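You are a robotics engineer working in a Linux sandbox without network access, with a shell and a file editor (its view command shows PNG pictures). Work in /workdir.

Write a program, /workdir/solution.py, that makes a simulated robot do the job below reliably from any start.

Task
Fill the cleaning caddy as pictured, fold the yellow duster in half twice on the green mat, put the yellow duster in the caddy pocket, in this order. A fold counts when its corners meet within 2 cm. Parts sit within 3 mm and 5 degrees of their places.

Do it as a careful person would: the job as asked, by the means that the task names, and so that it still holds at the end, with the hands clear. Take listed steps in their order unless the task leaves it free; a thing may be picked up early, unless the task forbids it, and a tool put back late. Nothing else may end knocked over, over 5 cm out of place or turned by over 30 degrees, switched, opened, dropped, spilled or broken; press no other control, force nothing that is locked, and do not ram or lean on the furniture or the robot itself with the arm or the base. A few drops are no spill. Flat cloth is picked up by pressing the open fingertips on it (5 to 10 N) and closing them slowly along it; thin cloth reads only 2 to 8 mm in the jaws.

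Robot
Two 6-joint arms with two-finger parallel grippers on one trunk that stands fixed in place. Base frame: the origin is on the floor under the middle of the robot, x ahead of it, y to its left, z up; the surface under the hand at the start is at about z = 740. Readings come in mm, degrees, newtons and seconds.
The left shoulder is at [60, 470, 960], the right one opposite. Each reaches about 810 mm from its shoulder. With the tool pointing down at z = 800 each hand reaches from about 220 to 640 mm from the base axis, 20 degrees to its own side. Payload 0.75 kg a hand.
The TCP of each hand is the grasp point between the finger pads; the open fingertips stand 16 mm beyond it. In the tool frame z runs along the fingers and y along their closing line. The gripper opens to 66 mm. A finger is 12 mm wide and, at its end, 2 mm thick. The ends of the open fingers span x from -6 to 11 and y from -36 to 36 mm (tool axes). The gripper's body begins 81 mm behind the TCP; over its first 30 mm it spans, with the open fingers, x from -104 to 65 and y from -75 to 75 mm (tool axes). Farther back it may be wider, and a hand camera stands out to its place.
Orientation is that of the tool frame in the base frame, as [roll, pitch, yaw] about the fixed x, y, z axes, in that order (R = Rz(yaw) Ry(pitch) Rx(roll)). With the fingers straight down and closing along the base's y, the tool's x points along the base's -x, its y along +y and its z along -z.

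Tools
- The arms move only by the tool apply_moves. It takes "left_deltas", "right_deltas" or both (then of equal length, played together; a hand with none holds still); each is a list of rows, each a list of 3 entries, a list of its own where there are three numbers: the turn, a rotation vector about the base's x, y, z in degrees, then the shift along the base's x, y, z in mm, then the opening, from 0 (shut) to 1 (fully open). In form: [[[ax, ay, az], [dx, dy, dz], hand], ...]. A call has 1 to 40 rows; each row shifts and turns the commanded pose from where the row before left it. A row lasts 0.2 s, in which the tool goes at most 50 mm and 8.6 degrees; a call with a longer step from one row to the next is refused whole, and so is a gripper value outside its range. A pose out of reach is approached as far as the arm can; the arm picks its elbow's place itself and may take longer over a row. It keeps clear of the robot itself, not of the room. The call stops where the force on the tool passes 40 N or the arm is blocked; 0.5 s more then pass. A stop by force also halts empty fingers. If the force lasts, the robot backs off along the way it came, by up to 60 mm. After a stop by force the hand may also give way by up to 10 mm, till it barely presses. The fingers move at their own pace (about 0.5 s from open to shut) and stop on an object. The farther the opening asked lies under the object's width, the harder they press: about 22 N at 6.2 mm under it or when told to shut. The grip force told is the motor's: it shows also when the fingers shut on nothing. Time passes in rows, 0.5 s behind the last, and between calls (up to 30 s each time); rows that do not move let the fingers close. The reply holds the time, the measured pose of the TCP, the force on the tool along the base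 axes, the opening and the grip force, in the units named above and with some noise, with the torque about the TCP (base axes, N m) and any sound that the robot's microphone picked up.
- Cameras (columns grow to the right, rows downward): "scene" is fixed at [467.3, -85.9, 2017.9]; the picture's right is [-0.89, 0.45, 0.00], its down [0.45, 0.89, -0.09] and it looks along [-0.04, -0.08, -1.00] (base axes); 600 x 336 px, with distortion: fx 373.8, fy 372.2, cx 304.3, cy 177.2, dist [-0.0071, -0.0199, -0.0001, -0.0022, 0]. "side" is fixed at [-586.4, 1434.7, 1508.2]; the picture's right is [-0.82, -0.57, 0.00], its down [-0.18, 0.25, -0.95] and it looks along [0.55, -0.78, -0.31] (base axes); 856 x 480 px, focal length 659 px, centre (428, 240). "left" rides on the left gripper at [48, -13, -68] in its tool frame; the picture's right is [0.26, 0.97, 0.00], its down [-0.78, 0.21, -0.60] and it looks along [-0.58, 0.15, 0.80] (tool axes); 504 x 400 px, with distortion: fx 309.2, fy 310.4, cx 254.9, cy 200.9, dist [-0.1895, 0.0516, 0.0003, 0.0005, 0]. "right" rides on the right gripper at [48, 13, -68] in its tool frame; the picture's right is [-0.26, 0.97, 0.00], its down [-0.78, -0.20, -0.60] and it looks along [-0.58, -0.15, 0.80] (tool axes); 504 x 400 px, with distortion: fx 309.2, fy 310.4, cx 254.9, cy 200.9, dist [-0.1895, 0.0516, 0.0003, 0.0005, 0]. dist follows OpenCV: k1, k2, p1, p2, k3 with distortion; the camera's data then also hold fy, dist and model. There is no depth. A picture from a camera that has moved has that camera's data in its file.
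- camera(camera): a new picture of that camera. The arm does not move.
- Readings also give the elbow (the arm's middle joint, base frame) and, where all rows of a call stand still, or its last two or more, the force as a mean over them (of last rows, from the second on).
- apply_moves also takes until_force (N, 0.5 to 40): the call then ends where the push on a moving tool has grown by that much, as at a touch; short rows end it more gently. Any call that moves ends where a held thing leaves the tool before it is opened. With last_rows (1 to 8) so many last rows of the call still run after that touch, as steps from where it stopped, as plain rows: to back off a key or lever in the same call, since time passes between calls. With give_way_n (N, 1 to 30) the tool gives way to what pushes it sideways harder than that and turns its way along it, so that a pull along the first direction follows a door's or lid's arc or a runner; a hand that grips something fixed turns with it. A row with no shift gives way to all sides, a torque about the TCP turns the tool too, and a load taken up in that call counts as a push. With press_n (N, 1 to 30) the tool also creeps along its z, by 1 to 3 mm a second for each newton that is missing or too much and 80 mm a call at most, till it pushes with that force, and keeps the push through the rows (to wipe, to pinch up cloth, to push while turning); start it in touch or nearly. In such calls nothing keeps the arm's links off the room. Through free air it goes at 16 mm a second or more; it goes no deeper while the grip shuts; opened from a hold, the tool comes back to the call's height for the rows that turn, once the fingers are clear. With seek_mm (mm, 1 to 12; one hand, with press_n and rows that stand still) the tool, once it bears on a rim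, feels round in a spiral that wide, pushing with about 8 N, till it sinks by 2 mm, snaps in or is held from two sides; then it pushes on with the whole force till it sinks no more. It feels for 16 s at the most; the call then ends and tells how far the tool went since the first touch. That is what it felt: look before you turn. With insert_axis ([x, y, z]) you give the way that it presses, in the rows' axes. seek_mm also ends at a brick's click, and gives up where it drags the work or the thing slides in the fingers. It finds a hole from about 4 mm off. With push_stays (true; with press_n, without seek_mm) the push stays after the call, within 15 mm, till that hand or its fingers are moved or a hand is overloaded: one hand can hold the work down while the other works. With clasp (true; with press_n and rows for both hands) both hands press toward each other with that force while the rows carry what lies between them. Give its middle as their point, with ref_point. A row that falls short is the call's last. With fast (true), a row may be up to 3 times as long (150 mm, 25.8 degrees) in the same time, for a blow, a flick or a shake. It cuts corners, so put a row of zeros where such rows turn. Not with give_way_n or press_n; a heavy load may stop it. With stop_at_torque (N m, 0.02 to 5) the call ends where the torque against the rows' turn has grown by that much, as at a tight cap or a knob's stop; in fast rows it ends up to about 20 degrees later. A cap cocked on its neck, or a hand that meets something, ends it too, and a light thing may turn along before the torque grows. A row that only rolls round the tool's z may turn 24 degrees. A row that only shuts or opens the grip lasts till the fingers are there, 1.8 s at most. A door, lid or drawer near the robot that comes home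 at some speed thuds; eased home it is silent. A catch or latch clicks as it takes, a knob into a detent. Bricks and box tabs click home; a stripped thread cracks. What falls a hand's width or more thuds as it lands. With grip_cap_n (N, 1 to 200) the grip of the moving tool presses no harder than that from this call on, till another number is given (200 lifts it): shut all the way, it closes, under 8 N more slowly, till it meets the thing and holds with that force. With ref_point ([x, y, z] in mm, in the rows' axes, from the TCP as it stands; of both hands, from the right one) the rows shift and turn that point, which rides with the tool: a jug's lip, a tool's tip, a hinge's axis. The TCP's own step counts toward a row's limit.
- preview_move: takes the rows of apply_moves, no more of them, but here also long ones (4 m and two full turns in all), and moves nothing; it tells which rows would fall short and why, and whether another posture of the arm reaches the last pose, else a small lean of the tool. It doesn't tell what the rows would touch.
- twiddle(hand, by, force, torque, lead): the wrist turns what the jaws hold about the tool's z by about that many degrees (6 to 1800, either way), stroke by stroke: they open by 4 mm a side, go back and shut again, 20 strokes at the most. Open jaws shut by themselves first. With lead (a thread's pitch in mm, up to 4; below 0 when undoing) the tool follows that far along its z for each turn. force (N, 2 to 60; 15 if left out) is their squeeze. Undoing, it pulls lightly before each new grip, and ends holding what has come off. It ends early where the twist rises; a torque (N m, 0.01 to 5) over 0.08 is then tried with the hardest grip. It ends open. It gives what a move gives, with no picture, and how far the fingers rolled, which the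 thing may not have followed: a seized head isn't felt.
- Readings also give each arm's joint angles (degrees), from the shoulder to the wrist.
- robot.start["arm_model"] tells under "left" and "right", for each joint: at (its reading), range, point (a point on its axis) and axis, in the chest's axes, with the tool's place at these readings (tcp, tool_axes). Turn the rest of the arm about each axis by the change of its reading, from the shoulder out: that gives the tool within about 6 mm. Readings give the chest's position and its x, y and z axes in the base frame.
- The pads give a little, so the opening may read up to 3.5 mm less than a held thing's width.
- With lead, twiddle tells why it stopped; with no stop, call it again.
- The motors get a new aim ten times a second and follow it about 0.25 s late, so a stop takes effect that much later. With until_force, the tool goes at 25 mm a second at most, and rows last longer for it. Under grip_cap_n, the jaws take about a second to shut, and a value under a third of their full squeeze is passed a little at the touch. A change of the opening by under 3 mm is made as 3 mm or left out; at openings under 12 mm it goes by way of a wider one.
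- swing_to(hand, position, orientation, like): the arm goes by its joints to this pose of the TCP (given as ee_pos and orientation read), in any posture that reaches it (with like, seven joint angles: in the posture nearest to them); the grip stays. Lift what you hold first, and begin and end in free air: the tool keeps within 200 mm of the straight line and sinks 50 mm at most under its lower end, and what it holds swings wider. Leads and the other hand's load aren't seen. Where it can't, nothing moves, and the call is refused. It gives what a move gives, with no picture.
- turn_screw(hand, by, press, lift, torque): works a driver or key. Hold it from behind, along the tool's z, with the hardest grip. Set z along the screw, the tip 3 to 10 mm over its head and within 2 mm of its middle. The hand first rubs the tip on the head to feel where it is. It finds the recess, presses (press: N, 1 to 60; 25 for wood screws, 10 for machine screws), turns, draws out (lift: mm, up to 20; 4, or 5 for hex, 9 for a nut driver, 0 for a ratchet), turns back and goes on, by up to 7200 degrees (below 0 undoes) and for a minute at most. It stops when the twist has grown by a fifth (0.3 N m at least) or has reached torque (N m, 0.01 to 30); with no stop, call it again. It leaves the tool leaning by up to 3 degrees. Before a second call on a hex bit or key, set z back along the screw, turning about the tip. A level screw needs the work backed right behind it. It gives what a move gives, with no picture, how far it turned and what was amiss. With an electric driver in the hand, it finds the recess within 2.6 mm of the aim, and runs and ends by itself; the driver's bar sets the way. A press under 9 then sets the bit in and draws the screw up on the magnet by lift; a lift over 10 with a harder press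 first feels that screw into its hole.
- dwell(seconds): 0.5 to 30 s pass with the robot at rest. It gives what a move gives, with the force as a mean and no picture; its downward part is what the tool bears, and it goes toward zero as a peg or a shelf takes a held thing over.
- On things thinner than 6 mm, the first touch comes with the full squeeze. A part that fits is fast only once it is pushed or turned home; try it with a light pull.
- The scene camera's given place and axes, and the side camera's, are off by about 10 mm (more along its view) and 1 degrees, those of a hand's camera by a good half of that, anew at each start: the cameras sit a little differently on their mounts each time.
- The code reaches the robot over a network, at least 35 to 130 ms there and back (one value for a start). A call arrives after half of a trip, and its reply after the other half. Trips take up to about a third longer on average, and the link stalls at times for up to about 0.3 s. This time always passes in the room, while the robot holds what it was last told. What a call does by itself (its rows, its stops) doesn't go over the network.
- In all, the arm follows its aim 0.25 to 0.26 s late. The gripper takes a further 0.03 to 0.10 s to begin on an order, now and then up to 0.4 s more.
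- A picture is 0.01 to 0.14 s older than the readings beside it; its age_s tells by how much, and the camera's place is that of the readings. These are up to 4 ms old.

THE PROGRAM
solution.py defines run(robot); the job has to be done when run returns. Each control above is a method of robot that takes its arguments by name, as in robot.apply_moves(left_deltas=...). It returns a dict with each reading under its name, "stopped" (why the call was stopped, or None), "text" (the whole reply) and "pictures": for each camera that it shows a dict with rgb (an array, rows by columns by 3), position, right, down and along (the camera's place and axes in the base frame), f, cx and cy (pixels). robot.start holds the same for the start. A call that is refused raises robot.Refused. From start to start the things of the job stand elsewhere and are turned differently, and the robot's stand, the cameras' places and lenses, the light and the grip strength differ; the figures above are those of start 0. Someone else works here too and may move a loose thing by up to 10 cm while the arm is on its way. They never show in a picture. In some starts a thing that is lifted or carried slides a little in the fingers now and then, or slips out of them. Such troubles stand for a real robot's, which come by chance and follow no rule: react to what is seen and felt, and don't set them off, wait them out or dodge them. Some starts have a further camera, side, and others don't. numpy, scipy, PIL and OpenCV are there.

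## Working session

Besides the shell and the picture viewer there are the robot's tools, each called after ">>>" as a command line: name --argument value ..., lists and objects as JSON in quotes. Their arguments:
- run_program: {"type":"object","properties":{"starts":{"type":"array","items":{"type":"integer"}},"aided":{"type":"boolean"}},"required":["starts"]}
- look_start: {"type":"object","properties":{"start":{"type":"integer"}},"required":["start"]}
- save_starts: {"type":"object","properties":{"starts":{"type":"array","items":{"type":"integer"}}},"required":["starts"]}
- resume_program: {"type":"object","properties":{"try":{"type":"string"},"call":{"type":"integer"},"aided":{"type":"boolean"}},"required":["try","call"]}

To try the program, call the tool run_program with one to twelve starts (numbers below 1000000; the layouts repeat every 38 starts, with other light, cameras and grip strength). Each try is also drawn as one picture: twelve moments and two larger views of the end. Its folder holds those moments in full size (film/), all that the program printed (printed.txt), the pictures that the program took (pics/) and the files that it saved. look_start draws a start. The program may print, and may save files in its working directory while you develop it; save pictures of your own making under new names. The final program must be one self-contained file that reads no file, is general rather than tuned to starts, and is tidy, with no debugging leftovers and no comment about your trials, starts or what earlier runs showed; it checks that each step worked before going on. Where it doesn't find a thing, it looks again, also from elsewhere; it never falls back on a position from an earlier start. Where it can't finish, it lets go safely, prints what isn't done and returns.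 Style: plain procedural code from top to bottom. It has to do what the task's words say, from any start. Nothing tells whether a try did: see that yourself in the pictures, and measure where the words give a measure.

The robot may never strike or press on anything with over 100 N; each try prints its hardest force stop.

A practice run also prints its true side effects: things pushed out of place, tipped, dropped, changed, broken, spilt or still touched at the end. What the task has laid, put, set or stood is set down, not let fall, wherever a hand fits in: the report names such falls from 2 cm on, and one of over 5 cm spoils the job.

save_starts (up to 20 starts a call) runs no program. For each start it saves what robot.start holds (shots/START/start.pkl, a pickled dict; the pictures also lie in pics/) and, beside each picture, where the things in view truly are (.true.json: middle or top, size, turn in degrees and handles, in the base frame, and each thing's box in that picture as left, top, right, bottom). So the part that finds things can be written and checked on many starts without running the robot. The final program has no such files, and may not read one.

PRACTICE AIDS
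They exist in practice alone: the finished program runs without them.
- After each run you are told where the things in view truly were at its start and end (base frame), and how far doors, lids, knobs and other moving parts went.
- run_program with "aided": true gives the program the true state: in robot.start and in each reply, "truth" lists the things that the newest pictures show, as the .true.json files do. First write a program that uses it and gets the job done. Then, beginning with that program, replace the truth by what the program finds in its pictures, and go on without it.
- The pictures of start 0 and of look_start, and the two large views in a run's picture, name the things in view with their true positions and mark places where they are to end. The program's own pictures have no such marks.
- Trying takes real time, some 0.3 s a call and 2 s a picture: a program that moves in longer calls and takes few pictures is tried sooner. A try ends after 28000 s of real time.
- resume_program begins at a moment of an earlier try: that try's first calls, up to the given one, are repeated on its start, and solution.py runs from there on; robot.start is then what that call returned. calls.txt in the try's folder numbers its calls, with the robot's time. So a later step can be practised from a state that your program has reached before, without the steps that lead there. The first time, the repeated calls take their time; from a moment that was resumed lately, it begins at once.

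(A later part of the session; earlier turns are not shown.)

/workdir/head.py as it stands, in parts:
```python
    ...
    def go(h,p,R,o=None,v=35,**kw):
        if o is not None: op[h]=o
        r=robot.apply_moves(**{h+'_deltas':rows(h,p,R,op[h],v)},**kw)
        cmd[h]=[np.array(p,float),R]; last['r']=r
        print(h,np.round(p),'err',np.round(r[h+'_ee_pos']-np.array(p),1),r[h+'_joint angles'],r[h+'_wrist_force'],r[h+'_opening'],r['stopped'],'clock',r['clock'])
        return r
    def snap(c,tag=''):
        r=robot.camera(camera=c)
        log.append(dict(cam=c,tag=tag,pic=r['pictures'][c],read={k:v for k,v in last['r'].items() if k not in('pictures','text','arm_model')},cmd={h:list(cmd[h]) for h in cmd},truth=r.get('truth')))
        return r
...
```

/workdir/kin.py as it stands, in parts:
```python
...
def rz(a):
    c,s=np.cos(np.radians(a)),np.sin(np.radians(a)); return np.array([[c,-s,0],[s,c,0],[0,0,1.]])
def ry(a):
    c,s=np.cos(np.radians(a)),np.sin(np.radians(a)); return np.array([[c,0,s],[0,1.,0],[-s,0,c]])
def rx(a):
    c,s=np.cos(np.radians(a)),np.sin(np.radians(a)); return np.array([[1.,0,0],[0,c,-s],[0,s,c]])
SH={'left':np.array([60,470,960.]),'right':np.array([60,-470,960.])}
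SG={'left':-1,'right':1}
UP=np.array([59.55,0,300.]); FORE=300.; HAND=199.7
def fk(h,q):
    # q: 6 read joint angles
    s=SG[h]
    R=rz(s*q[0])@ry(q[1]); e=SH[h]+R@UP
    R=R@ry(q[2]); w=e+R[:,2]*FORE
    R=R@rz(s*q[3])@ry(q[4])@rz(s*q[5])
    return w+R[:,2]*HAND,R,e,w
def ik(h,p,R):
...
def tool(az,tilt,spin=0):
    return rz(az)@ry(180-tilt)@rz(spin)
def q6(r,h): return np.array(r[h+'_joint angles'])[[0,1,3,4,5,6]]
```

View /workdir/v/a.png

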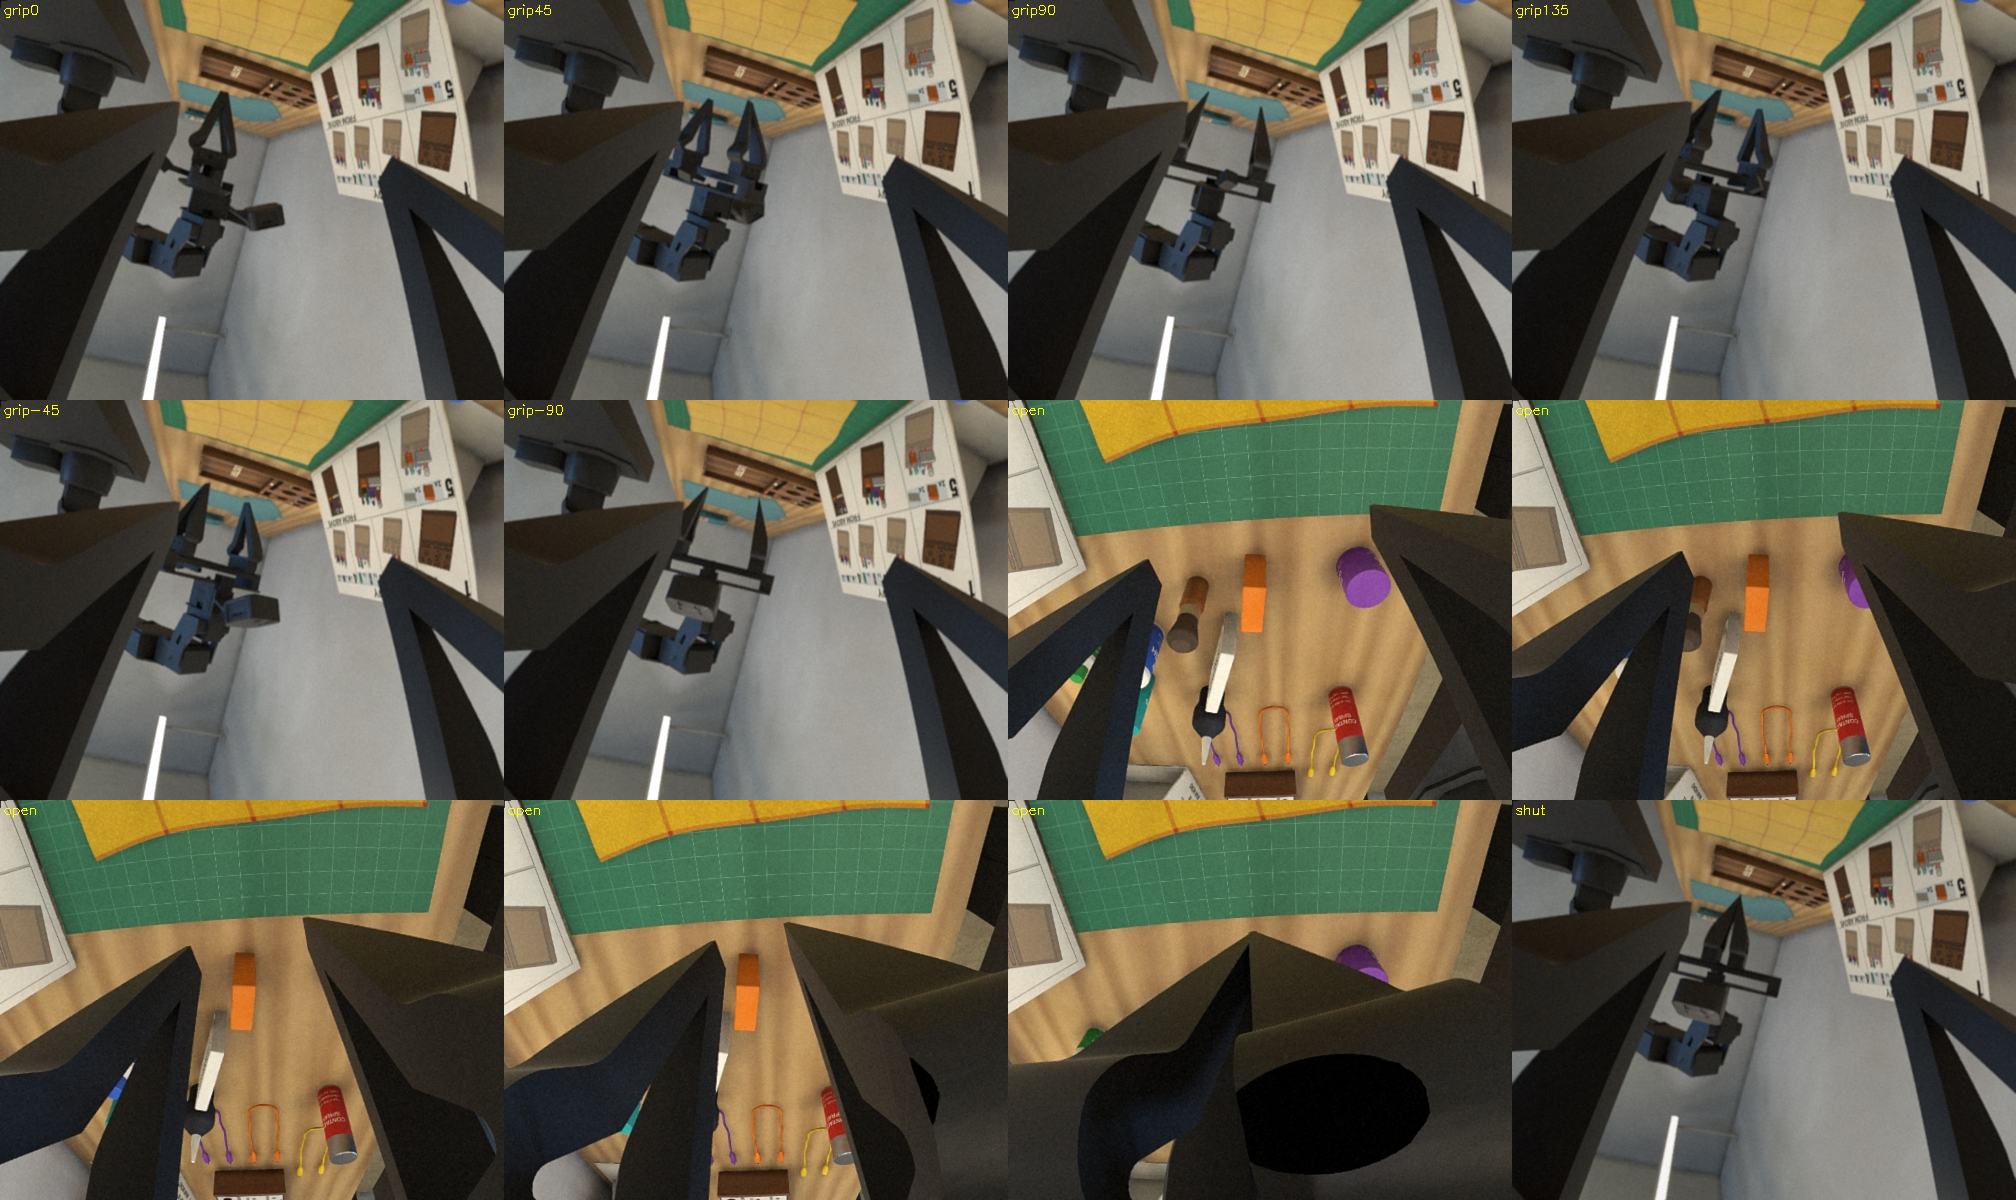

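View /workdir/v/b.png

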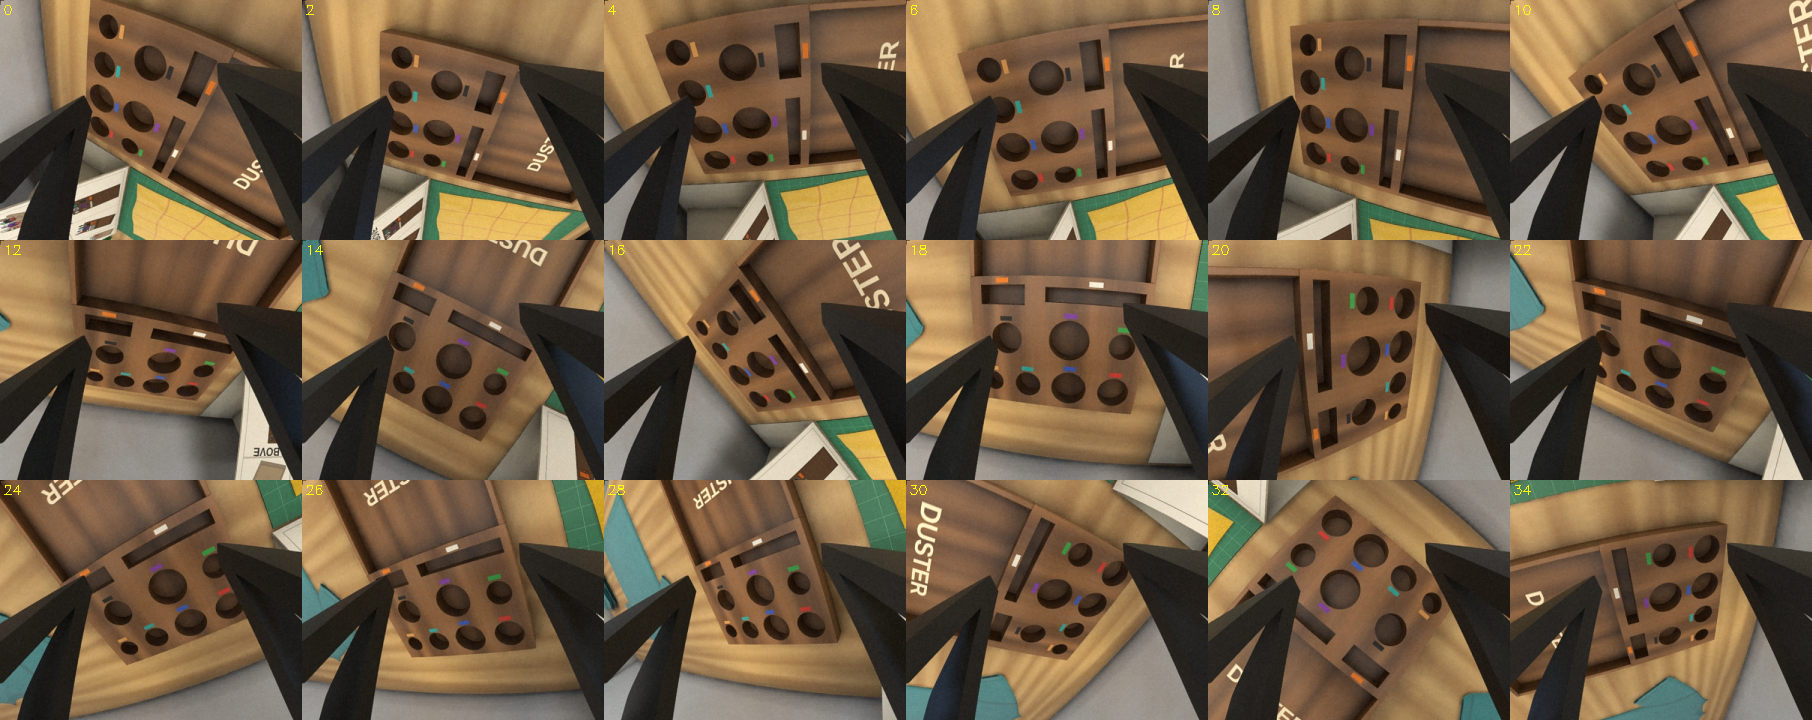

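```bash
cd /workdir; cat > vis.py <<'E'
import numpy as np, cv2
from scipy.spatial.transform import Rotation as Rot
def camof(pic):
    return dict(R=np.array([pic['right'],pic['down'],pic['along']],float).T,p=np.array(pic['position'],float),
        K=np.array([[pic['f'],0,pic['cx']],[0,pic.get('fy',pic['f']),pic['cy']],[0,0,1]]),D=np.array(pic.get('dist',[0]*5),float))
def proj(c,P,R=None,p=None):
    R=c['R'] if R is None else R; p=c['p'] if p is None else p
    X=(np.asarray(P,float)-p)@R
    z=np.maximum(X[...,2],1e-3)
    x,y=X[...,0]/z,X[...,1]/z; r2=np.minimum(x*x+y*y,2.5); k1,k2,p1,p2,k3=c['D']
    g=1+r2*(k1+r2*(k2+r2*k3))
    return np.stack([c['K'][0,0]*(x*g+2*p1*x*y+p2*(r2+2*x*x))+c['K'][0,2],c['K'][1,1]*(y*g+p1*(r2+2*y*y)+2*p2*x*y)+c['K'][1,2]],-1)
def ortho(c,rgb,x0,x1,y0,y1,z,s,T=None):
    X,Y=np.meshgrid(np.arange(x0,x1,1/s),np.arange(y1,y0,-1/s))
    P=np.stack([X,Y,np.full_like(X,z)],-1)
    if T is not None: P=P@T[0].T+T[1]
    uv=proj(c,P).astype(np.float32)
    return cv2.remap(rgb,uv[...,0],uv[...,1],cv2.INTER_CUBIC)
E
python3 - <<'E'
import pickle,cv2
L=pickle.load(open('runs/004_start0/log.pkl','rb'))
g=[l for l in L if l['tag']=='caddy']
im=g[8]['pic']['rgb'][...,::-1]
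im=cv2.resize(im,None,fx=3,fy=3,interpolation=cv2.INTER_CUBIC)
cv2.imwrite('v/a.png',im)
E
```

```text
(no output)
```

View /workdir/v/a.png

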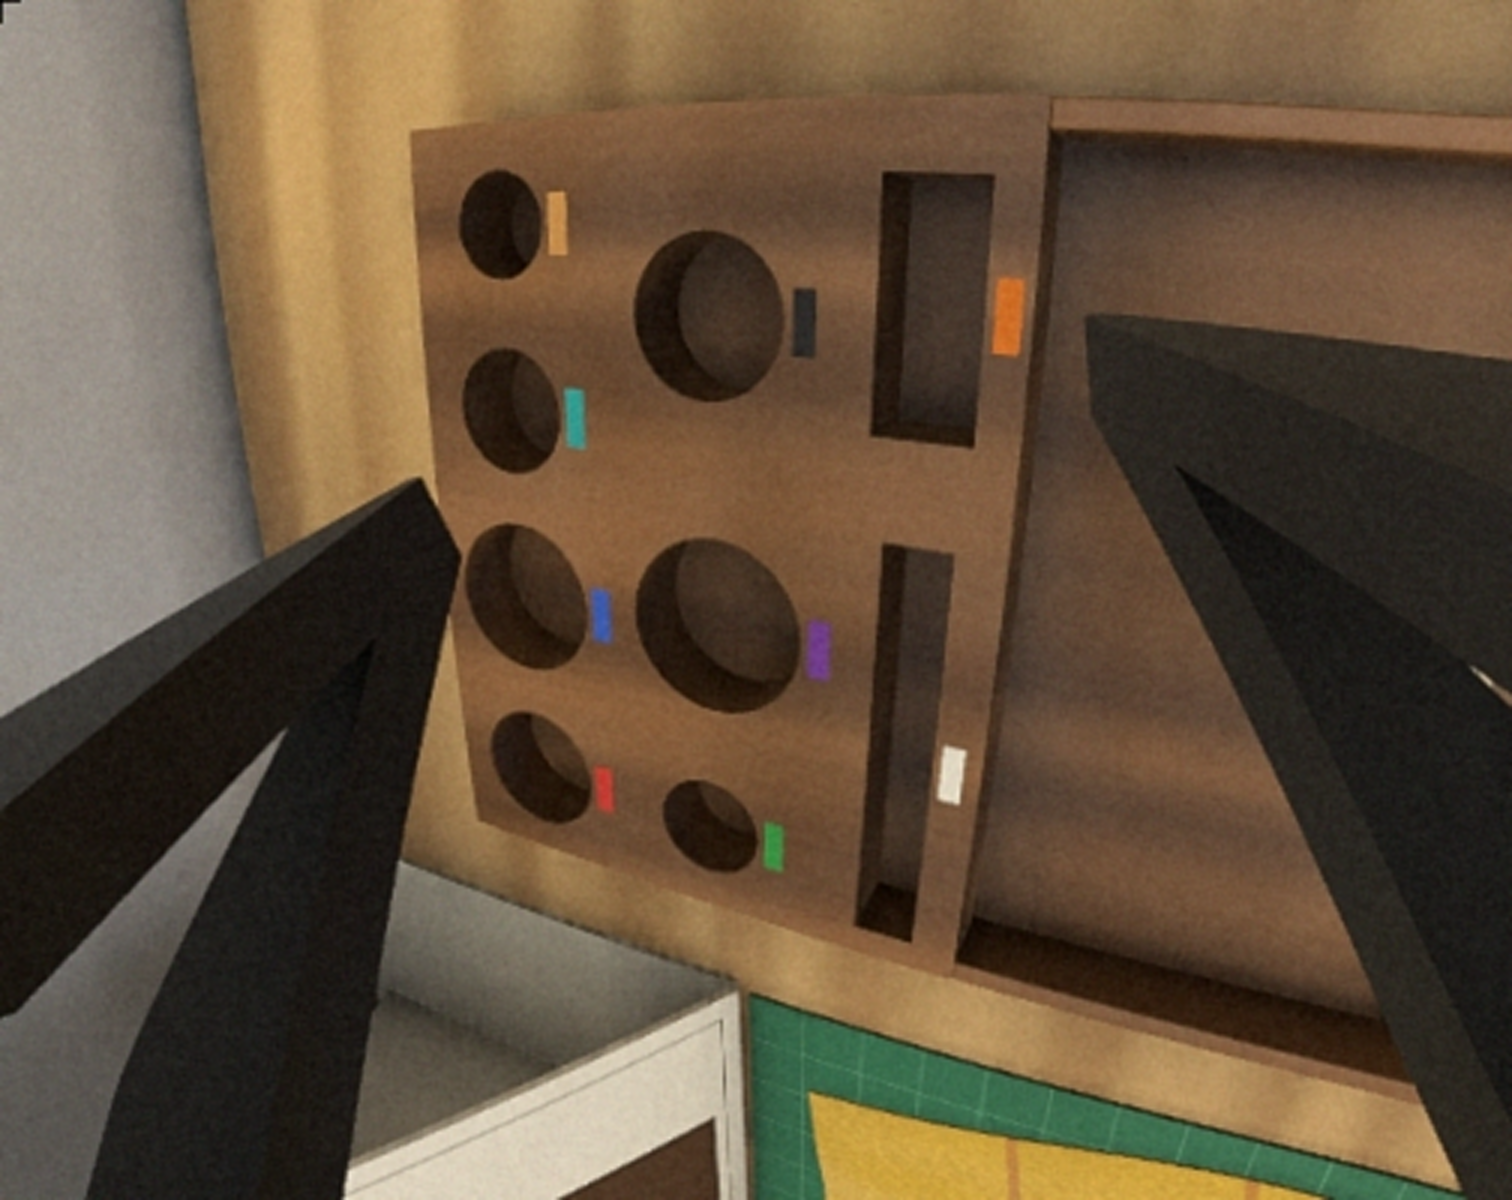

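```bash
cd /workdir; python3 - <<'E'
import pickle,cv2,numpy as np
from vis import *
from kin import *
L=pickle.load(open('runs/004_start0/log.pkl','rb'))
g=[l for l in L if l['tag']=='caddy']
pic=g[8]['pic']; c=camof(pic)
px=(np.array([[411,130],[479,820],[1053,98],[950,980]],float)+.5)/3-.5
P=np.array([[100,173.5,0],[-100,173.5,0],[100,20.5,0],[-100,20.5,0]],float)
ok,rv,tv=cv2.solvePnP(P,px,c['K'],c['D'],flags=cv2.SOLVEPNP_IPPE)
rv,tv=cv2.solvePnPRefineLM(P,px,c['K'],c['D'],rv,tv)
R=cv2.Rodrigues(rv)[0].T; p=(-R@tv).ravel()
print(proj(c,P,R,p)-px)
Rc=rz(-92); C=np.array([496,-529,766.])
print(Rc@p+C-c['p'], Rot.from_matrix(Rc@R@c['R'].T).as_rotvec(degrees=True))
c['R'],c['p']=R,p
o=ortho(c,pic['rgb'][...,::-1].copy(),-110,110,10,180,0,6)
for x in range(-100,101,10): cv2.line(o,((x+110)*6,0),((x+110)*6,15),(255,255,255)); cv2.putText(o,str(x),((x+110)*6-10,28),0,0.4,(255,255,255))
for y in range(20,180,10): cv2.line(o,(0,(180-y)*6),(15,(180-y)*6),(255,255,255)); cv2.putText(o,str(y),(18,(180-y)*6+4),0,0.4,(255,255,255))
cv2.imwrite('v/a.png',o)
E
```

```text
[[-0.01794548  0.18081201]
 [-0.07813496 -0.10529988]
 [ 0.08175079 -0.07098228]
 [-0.01460278 -0.00263043]]
[ 0.93481666  3.99988304 -4.56141024] [-0.28037576 -0.49362659  1.56885753]
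```

View /workdir/v/a.png

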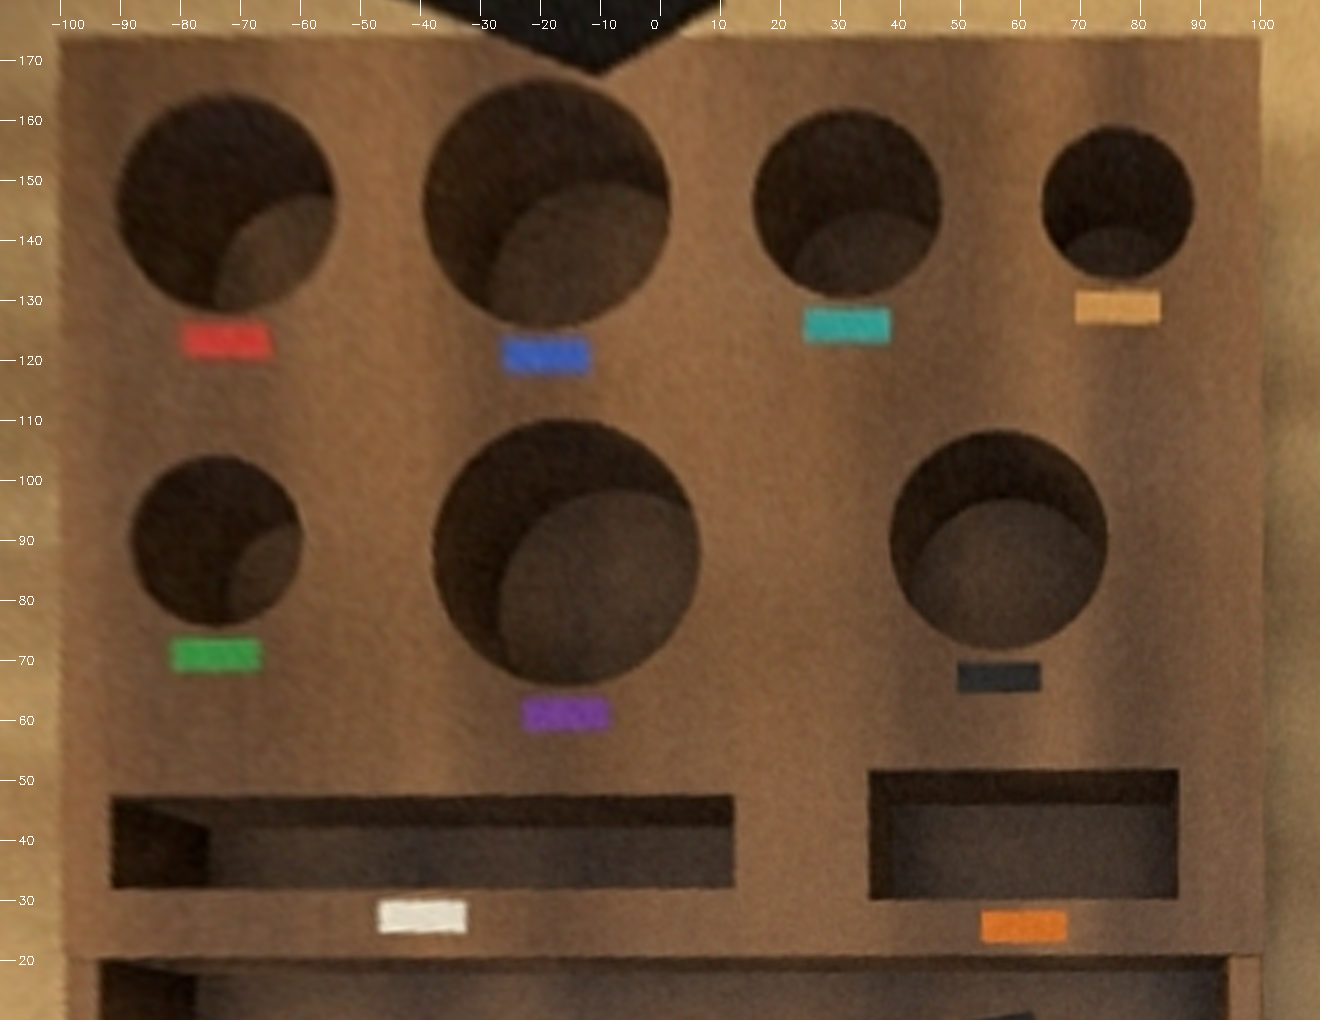

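```bash
cd /workdir; cat > cad.py <<'E'
import numpy as np, cv2
from vis import *
from scipy.optimize import least_squares
from scipy.ndimage import map_coordinates, gaussian_filter
HOLES=np.array([[-72,146,18.25],[-19,146,20.75],[31,146,15.75],[76.3,146,12.7],[-74,90,14.3],[-15.5,88,22.3],[56.5,90,18.2]])
SLOTS=np.array([[-39.5,39.7,52,7.8],[60.7,41,25.9,10.9]])
TAGS=np.array([[-72,123.2],[-19,120.6],[31,125.7],[76.3,128.8],[-74,70.8],[-15.5,61],[56.5,67.2],[-39.5,27.3],[60.7,25.6]])
def model(H=HOLES,S=SLOTS,T=TAGS,th=(7.2,2.7)):
    P=[];N=[];K=[]
    for x,y,r in H:
        for a in np.linspace(0,2*np.pi,28,endpoint=False):
            P.append([x+r*np.cos(a),y+r*np.sin(a),0]);N.append([np.cos(a),np.sin(a),0]);K.append(0)
    def rect(x,y,a,b,na,nb,k,sides=(0,1,2,3),z=0):
        for s,(n,t,d,l,m) in enumerate([((0,1),(1,0),b,a,na),((0,-1),(1,0),b,a,na),((1,0),(0,1),a,b,nb),((-1,0),(0,1),a,b,nb)]):
            if s not in sides: continue
            for u in (np.arange(m)+1)/(m+1)*2-1:
                P.append([x+n[0]*d+t[0]*u*l,y+n[1]*d+t[1]*u*l,z]);N.append([*n,0]);K.append(k)
    rect(*S[0],18,3,0); rect(*S[1],10,4,0)
    for x,y in T: rect(x,y,*th,3,1,1)
    rect(0,97,100,76.5,20,15,2,(0,2,3))
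    return np.array(P),np.array(N),np.array(K)
def search(img,c,R,p,P,N,K,rng,mask=None):
    uv=proj(c,P,R,p); T=np.cross(N,[0,0,1]); t=proj(c,P+T*.5,R,p)-uv; n=np.stack([t[:,1],-t[:,0]],1); n/=np.linalg.norm(n,axis=1)[:,None]
    n*=np.sign(np.sum(n*(proj(c,P+N*.5,R,p)-uv),1))[:,None]
    s=np.arange(-rng-1,rng+1.01,.25)
    Q=uv[:,None]+n[:,None]*s[None,:,None]
    V=cv2.remap(img,Q[...,0].astype(np.float32),Q[...,1].astype(np.float32),cv2.INTER_CUBIC)
    G=V[:,6:]-V[:,:-6]; s=s[3:-3]
    g=np.where(K[:,None]==0,G.sum(-1)/1.7,np.linalg.norm(G,axis=-1))
    # outer edges only where side wall is hidden
    vis=(K!=2)|(np.sum(N*(p-P),1)<0)
    i=np.argmax(g*(1-.15*(s/rng)**2),1); ii=np.clip(i,1,len(s)-2); k=np.arange(len(P))
    a,b,d=g[k,ii-1],g[k,ii],g[k,ii+1]
    off=s[ii]+.25*np.clip(.5*(a-d)/np.minimum(a-2*b+d,-1e-6),-1,1)
    ok=vis&(i==ii)&(b>8)&(uv[:,0]>5)&(uv[:,0]<498)&(uv[:,1]>5)&(uv[:,1]<394)
    if mask is not None: ok&=~mask[np.clip(uv[:,1].astype(int),0,399),np.clip(uv[:,0].astype(int),0,503)]
    return uv+n*off[:,None],n,ok
def fit(img,c,R,p,mask,M,ranges=(8,5,3,2)):
    P,N,K=M
    for rng in ranges:
        sel=K>=0 if rng<4 else K==0
        m,n,ok=search(img,c,R,p,P,N,K,rng,mask); ok&=sel
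        f=lambda x: np.sum((proj(c,P[ok],Rot.from_rotvec(x[:3]/200).as_matrix()@R,p+x[3:])-m[ok])*n[ok],1)
        r=least_squares(f,np.zeros(6),loss='cauchy',f_scale=rng/6)
        R=Rot.from_rotvec(r.x[:3]/200).as_matrix()@R; p=p+r.x[3:]
    return R,p,m,n,ok,np.median(np.abs(r.fun))
def fit_all(g,Rc,C,M):
    st=np.stack([l['pic']['rgb'].max(-1) for l in g]); mask=np.percentile(st,85,axis=0)<62
    mask=cv2.dilate(mask.astype(np.uint8),np.ones((9,9)))>0
    out=[]
    for l in g:
        c=camof(l['pic']); img=gaussian_filter(l['pic']['rgb'].astype(np.float32),(.6,.6,0))
        R,p=Rc.T@c['R'],Rc.T@(c['p']-C)
        # coarse: shift search on hole darkness
        P,N,K=M; lum=gaussian_filter(img.sum(-1),1.5); s=K==0
        a=proj(c,P[s]+N[s]*2,R,p); b=proj(c,P[s]-N[s]*2,R,p)
        best=(-1e9,)
        for ang in (-4,-2,0,2,4):
          A=cv2.getRotationMatrix2D(tuple(a.mean(0)),ang,1)
          a2,b2=a@A[:,:2].T+A[:,2],b@A[:,:2].T+A[:,2]
          for dx in range(-40,41,2):
            for dy in range(-40,41,2):
                ia=np.clip((a2+[dx,dy]).astype(int),0,[503,399]); ib=np.clip((b2+[dx,dy]).astype(int),0,[503,399])
                w=~mask[ia[:,1],ia[:,0]]&~mask[ib[:,1],ib[:,0]]
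                sc=np.sum(np.clip(lum[ia[:,1],ia[:,0]]-lum[ib[:,1],ib[:,0]],-60,60)*w)
                if sc>best[0]: best=(sc,a2+[dx,dy])
        f=lambda x: np.r_[(proj(c,P[s]+N[s]*2,Rot.from_rotvec(x[:3]/200).as_matrix()@R,p+x[3:])-best[1]).ravel(),x*2]
        x=least_squares(f,np.zeros(6)).x; R=Rot.from_rotvec(x[:3]/200).as_matrix()@R; p=p+x[3:]
        out.append((c,img)+fit(img,c,R,p,mask,M))
    return out,mask
E
python3 - <<'E'
import pickle
from cad import *
from kin import *
np.set_printoptions(precision=2,suppress=True,linewidth=200)
L=pickle.load(open('runs/004_start0/log.pkl','rb'))
g=[l for l in L if l['tag']=='caddy']
Rc=rz(-92); C=np.array([496,-529,766.])
M=model()
out,mask=fit_all(g,Rc,C,M)
good=[o for o in out if o[-1]<0.3]
print(len(good),[round(o[-1],2) for o in out])
# joint refinement of geometry
def unpack(x): return model(x[:21].reshape(7,3),x[21:29].reshape(2,4),x[29:47].reshape(9,2),x[47:49])
x0=np.r_[HOLES.ravel(),SLOTS.ravel(),TAGS.ravel(),7.2,2.7,np.zeros(6*len(good))]
def f(x):
    P=unpack(x)[0]; r=[]
    for i,(c,img,R,p,m,n,ok,e) in enumerate(good):
        y=x[49+6*i:55+6*i]
        r.append(np.sum((proj(c,P[ok],Rot.from_rotvec(y[:3]/200).as_matrix()@R,p+y[3:])-m[ok])*n[ok],1))
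    return np.concatenate(r+[(x[:49]-x0[:49])*.1])
r=least_squares(f,x0,loss='cauchy',f_scale=.3,max_nfev=15)
x=r.x; print(x[:21].reshape(7,3),x[21:29].reshape(2,4),x[29:47].reshape(9,2),x[47:49],np.median(abs(r.fun)))
pickle.dump(x[:49],open('cadgeo.pkl','wb'))
M=unpack(x)
out,mask=fit_all(g,Rc,C,M)
res=[]
for l,(c,img,R,p,m,n,ok,e) in zip(g,out):
    Rw,pw=Rc@R,Rc@p+C
    print(q6(l['read'],'right'),c['R'].T@(pw-c['p']),Rot.from_matrix(c['R'].T@Rw).as_rotvec(degrees=True),ok.sum(),round(e,2))
    res.append(dict(q=q6(l['read'],'right'),R=Rw,p=pw,c=c,e=e,read=l['read']))
pickle.dump(res,open('poses0.pkl','wb'))
E
```

```text
36 [np.float64(0.14), np.float64(0.15), np.float64(0.15), np.float64(0.15), np.float64(0.16), np.float64(0.18), np.float64(0.16), np.float64(0.18), np.float64(0.16), np.float64(0.18), np.float64(0.16), np.float64(0.14), np.float64(0.16), np.float64(0.17), np.float64(0.18), np.float64(0.19), np.float64(0.16), np.float64(0.16), np.float64(0.18), np.float64(0.15), np.float64(0.16), np.float64(0.17), np.float64(0.17), np.float64(0.16), np.float64(0.17), np.float64(0.17), np.float64(0.17), np.float64(0.15), np.float64(0.16), np.float64(0.18), np.float64(0.16), np.float64(0.17), np.float64(0.18), np.float64(0.21), np.float64(0.17), np.float64(0.19)]
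[[-71.99 145.5   18.21]
 [-18.98 145.49  20.71]
 [ 31.05 145.49  15.7 ]
 [ 76.03 145.48  12.69]
 [-73.96  89.5   14.23]
 [-15.94  87.49  22.22]
 [ 56.03  89.5   18.21]] [[-39.95  39.5   51.81   7.81]
 [ 60.06  40.52  25.79  10.82]] [[-72.02 122.78]
 [-19.02 120.2 ]
 [ 31.09 125.22]
 [ 76.06 128.22]
 [-74.02  70.64]
 [-15.9   60.67]
 [ 56.06  66.67]
 [-39.92  27.12]
 [ 60.09  25.17]] [7.12 2.62] 0.1125127808656295
[ -22.7   22.6  101.    24.7   36.3 -156.5] [2.5  3.13 4.42] [ 0.69  0.75 -1.51] 353 0.13
[ -27.1   37.5   75.    24.    60.4 -155.3] [2.37 2.64 5.06] [ 0.75  0.43 -1.38] 352 0.13
[ -19.8   33.    74.7    3.9   63.8 -134.5] [1.01 1.86 5.71] [ 0.27  0.21 -1.53] 338 0.13
[ -19.7   12.   104.6   -0.9   43.1 -108.7] [1.14 2.03 5.15] [ 0.11  0.2  -1.67] 372 0.13
[ -13.7   36.5   71.5   -1.4   70.6 -106.3] [1.55 1.45 6.02] [ 0.06  0.18 -1.63] 346 0.12
[  -6.7   47.9   38.7  -16.6   98.6 -102.6] [1.12 1.27 6.82] [-0.18  0.1  -1.65] 373 0.12
[  -9.6   44.    56.7  -11.4   84.  -100.1] [0.68 1.41 5.69] [ 0.06  0.19 -1.59] 360 0.12
[ -8.4  42.8  59.6 -12.8  82.4 -97.7] [0.56 1.55 6.27] [-0.12  0.23 -1.59] 356 0.11
[ -8.2  16.5 109.7 -24.3  30.3 -88.7] [1.26 3.17 5.86] [-0.21  0.18 -1.47] 375 0.11
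[ -3.8  25.   96.7 -26.9  44.7 -81. ] [1.59 2.54 6.83] [-0.42  0.26 -1.73] 376 0.1
[-12.7  22.6  97.7  -6.3  46.6 -79.2] [0.64 1.44 5.81] [-0.25  0.18 -1.78] 374 0.12
[-19.1  41.1  52.5   3.8 103.7 -59.6] [-0.22  0.35  6.65] [-0.53  0.16 -1.53] 355 0.12
[-14.3  12.2 114.4   7.   41.4 -43.9] [-0.05  1.28  5.7 ] [-0.58  0.47 -1.56] 357 0.14
[ -0.2  21.2 101.4 -25.8  49.1 -42.8] [1.5  1.62 6.05] [-0.76  0.55 -1.4 ] 374 0.11
[  1.   41.5  59.1 -15.4  97.7 -34.3] [0.5  1.45 7.59] [-0.6   0.56 -1.39] 328 0.12
[-19.2  56.2  40.9  15.4 107.3 -29.2] [-0.85  0.84  7.1 ] [-0.77  0.47 -1.27] 342 0.11
[ -5.2   6.  126.9 -40.5  25.4 -30.2] [1.94 2.91 6.09] [-0.76  0.66 -1.11] 384 0.12
[ -9.9  26.9  93.6   8.4  60.2 -19.1] [-0.65  0.58  5.93] [-0.82  0.62 -1.39] 325 0.13
[ -1.7  47.4  50.3  -7.9  99.5 -14.9] [-0.16  0.71  7.15] [-0.77  0.8  -1.08] 330 0.12
[-3.6 29.4 70.1 -0.4 93.8 -5.9] [0.28 1.37 7.2 ] [-0.8   0.76 -1.15] 366 0.13
[-10.4  16.8 119.8  66.4  25.7   3.5] [-2.12  3.45  6.03] [-0.73  1.03 -1.5 ] 385 0.12
[  5.4  30.4  85.1 -18.3  72.9   5.2] [0.96 0.96 6.74] [-0.66  1.07 -0.99] 361 0.12
[  8.4  26.5  97.7 -27.9  59.6   5.3] [1.37 1.63 6.25] [-0.69  1.04 -1.02] 335 0.13
[  5.7  51.4  46.4 -14.7 105.8  10.3] [0.22 0.89 7.36] [-0.76  1.07 -1.05] 364 0.12
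[-3.6 34.4 72.2  1.1 82.9 14.8] [-0.29  1.76  6.97] [-0.75  0.97 -1.07] 326 0.1
[-8.1 37.4 66.8 13.2 87.4 20. ] [-0.69  1.51  7.51] [-0.66  0.97 -0.96] 336 0.1
[  7.6  39.9  64.8 -11.2  92.4  20.7] [0.78 1.2  6.98] [-0.57  1.28 -0.86] 349 0.13
[-5.  21.4 83.1 11.  79.4 24.5] [-0.28  2.37  6.87] [-0.64  0.87 -1.17] 375 0.11
[ 13.7  59.3  29.4 -20.1 119.   24.7] [1.07 1.18 7.44] [-0.49  1.32 -0.96] 367 0.12
[ -7.   14.2 111.1  30.5  31.6  47.3] [-1.08  2.9   6.51] [-0.56  1.22 -0.82] 381 0.13
[ 0.7 21.1 95.6  6.3 53.6 47.1] [-0.54  1.67  6.23] [-0.34  1.24 -0.79] 339 0.13
[ 2.1 28.7 84.5  2.2 60.6 54.2] [-1.19  1.32  6.47] [-0.34  1.36 -0.74] 332 0.12
[-19.4  23.7 102.   58.4  39.7  64.5] [0.23 4.8  6.91] [-0.4   1.29 -0.79] 348 0.11
[-13.7  61.6  29.6  24.4 105.2  73. ] [0.19 2.37 7.77] [ 0.03  1.25 -0.63] 350 0.13
[ 6.2 19.8 97.6 -1.2 44.  89.2] [-0.1   1.58  5.51] [ 0.19  1.24 -1.06] 369 0.13
[-7.2 46.6 57.3 17.7 77.4 99.4] [0.22 3.07 7.17] [ 0.22  1.28 -0.69] 329 0.13
```

```bash
cd /workdir
cat > errfit.py <<'E'
import pickle,sys
from kin import *
from scipy.optimize import least_squares
np.set_printoptions(precision=2,suppress=True,linewidth=200)
res=pickle.load(open(sys.argv[1],'rb')); h='right'
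def frames(h,q):
    s=SG[h]; R0=rz(s*q[0]); R1=R0@ry(q[1]); e=SH[h]+R1@UP; R2=R1@ry(q[2]); w=e+R2[:,2]*FORE; R3=R2@rz(s*q[3]); R4=R3@ry(q[4]); R5=R4@rz(s*q[5])
    axes=[s*R0[:,2],R0[:,1],R0[:,1],s*R2[:,2],R3[:,1],s*R4[:,2]]; pts=[SH[h],SH[h],e,w,w,w]
    coms=[(1,SH[h]+R1@np.array([20,0,200]),.79),(2,e+R2[:,2]*105,.32),(3,e+R2[:,2]*250,.41),(4,w+R4[:,2]*45,.115),(5,w+R5@np.array([-12,0,100]),.6)]
    tau=np.array([sum(axes[j]@np.cross(c-pts[j],[0,0,-9.81*m])/1000 for k,c,m in coms if k>=j) for j in range(6)])
    return tau
taus=np.array([frames(h,r['q']) for r in res])
dq=np.sign(np.diff(np.array([res[0]['q']]+[r['q'] for r in res]),axis=0))
print(taus.min(0),taus.max(0))
# nominal mount from mean
Ms=[(fk(h,r['q'])[1].T@r['c']['R'],fk(h,r['q'])[1].T@(r['c']['p']-fk(h,r['q'])[0])) for r in res]
MR=Rot.from_matrix([m[0] for m in Ms]).mean().as_matrix(); Mp=np.mean([m[1] for m in Ms],0)
print(Mp,np.std([m[1] for m in Ms],0),np.std([Rot.from_matrix(m[0]@MR.T).as_rotvec(degrees=True) for m in Ms],0))
def run(use):
    def f(x,raw=False):
        o=[]
        for r,t,d in zip(res,taus,dq):
            q=r['q']+x[:6]
            if 'c' in use: q=q+x[18:24]*t
            if 'b' in use: q=q+x[24:30]*np.tanh(t/.05)
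            if 'd' in use: q=q+x[30:36]*d
            if 's' in use: q=q+x[36:42]*r['q']/100
            if 'h' in use: q=q+x[42:48]*np.sin(np.radians(r['q']))+x[48:54]*np.cos(np.radians(r['q']))
            p,R,_,_=fk(h,q)
            pc=p+R@(Mp+x[6:9]); Rc=R@Rot.from_rotvec(x[9:12],degrees=True).as_matrix()@MR
            W=Rot.from_rotvec(x[15:18],degrees=True).as_matrix(); C=np.array([496,-529,766.])
            pm=W@(r['p']-C)+C+x[12:15]; Rm=W@r['R']
            H=np.array([590,-533,766.])
            o.append(np.r_[Rc@Rm.T@(H-pm)+pc-H,Rot.from_matrix(Rc@Rm.T).as_rotvec(degrees=True)])
        o=np.array(o)
        if raw: return o
        sig=np.r_[[2]*6,[4]*3,[.7]*3,.4,.4,.1,.01,.01,.4,[2]*6,[1]*6,[1]*6,[2]*6,[2]*12]
        return np.r_[(o/[.3,.3,.3,.1,.1,.1]).ravel(),x/sig]
    x=least_squares(f,np.zeros(54)).x
    print(use,'rms',f(x,True).std(0)); print('  off',x[:6],'mount',x[6:12],'cad',x[12:18])
    for k,i in zip('cbdsh',range(18,54,6)):
        if k in use: print('  ',k,x[i:i+6+6*(k=='h')])
    return f(x,True)
for u in ['','c','cb','cd','cs','ch','cbd']: o=run(u)
E
python3 errfit.py poses0.pkl
```

```text
[ 0.    4.43  2.71 -0.25 -0.22 -0.04] [0.   8.86 3.36 0.23 0.23 0.04]
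[ 47.86  12.87 -68.62] [0.51 0.52 0.42] [0.11 0.14 0.11]
 rms [0.32 0.27 0.36 0.05 0.07 0.04]
  off [ 0.03 -0.16  0.28 -0.14 -0.86 -1.34] mount [-5.73 -0.38  4.08  0.09  0.   -0.19] cad [ 2.04 -0.3   0.01  0.01  0.    0.2 ]
c rms [0.32 0.27 0.34 0.04 0.07 0.04]
  off [ 0.03 -0.4   0.49 -0.13 -0.87 -1.33] mount [-5.79 -0.35  4.58  0.1   0.   -0.19] cad [ 1.49 -0.22  0.01  0.    0.    0.19]
   c [-0.    0.01 -0.02  0.39 -0.05  0.98]
cb rms [0.32 0.27 0.35 0.04 0.07 0.04]
  off [ 0.03 -0.32  0.39 -0.13 -0.87 -1.33] mount [-5.79 -0.35  4.59  0.1   0.   -0.19] cad [ 1.49 -0.22  0.01  0.    0.    0.19]
   c [-0.    0.01 -0.02  0.41 -0.08  0.48]
   b [ 0.   -0.08  0.1  -0.    0.    0.03]
cd rms [0.3  0.27 0.33 0.04 0.07 0.04]
  off [ 0.03 -0.4   0.42 -0.13 -0.86 -1.37] mount [-5.8  -0.35  4.66  0.1   0.01 -0.2 ] cad [ 1.48 -0.22  0.01  0.    0.    0.18]
   c [ 0.    0.01  0.    0.42 -0.02  0.82]
   d [-0.    0.02  0.03  0.    0.02  0.05]
cs rms [0.32 0.26 0.34 0.04 0.08 0.04]
  off [ 0.05 -0.55  0.86 -0.14 -0.94 -1.32] mount [-5.93 -0.4   5.03  0.1  -0.   -0.19] cad [ 1.19 -0.18  0.01  0.    0.    0.19]
   c [ 0.    0.01 -0.11  0.6   0.19  0.06]
   s [0.21 0.08 0.01 0.17 0.13 0.03]
ch rms [0.3  0.26 0.34 0.04 0.08 0.04]
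  off [ 0.13 -0.09  0.5  -0.06 -0.62 -1.34] mount [-5.84 -0.39  4.72  0.1  -0.   -0.19] cad [ 1.14 -0.17  0.01  0.    0.    0.2 ]
   c [-0.   -0.11 -0.02  0.63  0.25 -0.08]
   h [ 0.07  0.69  0.13  0.12 -0.28  0.   -0.09  0.08  0.08 -0.08 -0.17  0.01]
cbd rms [0.29 0.28 0.33 0.04 0.07 0.04]
  off [ 0.03 -0.32  0.32 -0.13 -0.86 -1.37] mount [-5.8  -0.35  4.66  0.1   0.01 -0.2 ] cad [ 1.49 -0.22  0.01  0.    0.    0.18]
   c [ 0.    0.01  0.01  0.42 -0.11  0.32]
   b [ 0.   -0.08  0.08  0.    0.01  0.03]
   d [-0.    0.02  0.03  0.    0.02  0.05]
```

```bash
cd /workdir; cat > b2.py <<'E'
def body(robot,go,snap,T,cmd,last,op,rows):
    c=T['cleaning caddy']; C=np.array(c['centre']); Rc=rz(c['yaw'])
    H=C+Rc@np.array([0,95,13.]); M=np.array(T['green mat']['top'])
    rng=np.random.default_rng(1)
    def views(h,target,n,dist,zmin,ok):
        s=SG[h]; along=np.array([-0.577,-0.153*s,0.803]); cp=np.array([47.5,12.5*s,-68.])
        poses=[]
        while len(poses)<n:
            R=rz(rng.uniform(-60,60))@ry(180-rng.uniform(-25,55))@rx(rng.uniform(-30,30))@rz(rng.uniform(-180,180))
            a=R@along
            if a[2]>-0.6: continue
            p=target()-a*rng.uniform(*dist)-R@cp
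            q=ik(h,p,R)
            if q is None or q[2]<25 or q[2]>140 or q[1]>66 or abs(q[3])>70 or not 15<q[4]<120 or abs(q[5])>160 or p[2]<zmin or not ok(p): continue
            poses.append(q)
        poses.sort(key=lambda q:q[5])
        return poses
    def jgo(h,q):
        q0=ik(h,*cmd[h]); n=int(np.ceil(np.abs(q-q0).max()/4))+1; rws=[]
        p0,R0=cmd[h]
        for k in range(1,n+1):
            p,R=fk(h,q0+(q-q0)*k/n)[:2]
            rws.append([list(Rot.from_matrix(R@R0.T).as_rotvec(degrees=True)),list(p-p0),1.0]); p0,R0=p,R
        for i in range(0,n,40): r=robot.apply_moves(**{h+'_deltas':rws[i:i+40]})
        cmd[h]=[p0,R0]; last['r']=r
    go('left',[350,470,1020],tool(0,0))
    t0=time.time()
    for q in views('right',lambda:H,16,(190,300),870,lambda p:p[0]<540 or p[1]<M[1]-330):
        jgo('right',q); snap('right','caddy')
    for q in views('right',lambda:M+[0,-60,0],6,(300,420),900,lambda p:p[0]<M[0]+40)[::-1]:
        jgo('right',q); snap('right','mat')
    jgo('right',ik('right',np.array([350,-470,1020.]),tool(0,0)))
    snap('scene','scene')
    for q in views('left',lambda:M+[0,100,0]+rng.normal(0,60,3)*[1,1,0],16,(280,420),950,lambda p:p[0]<M[0]+40):
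        jgo('left',q); snap('left','mat')
    print('real',time.time()-t0)
E
cat kin.py head.py b2.py > solution.py
```

```text
(no output)
```

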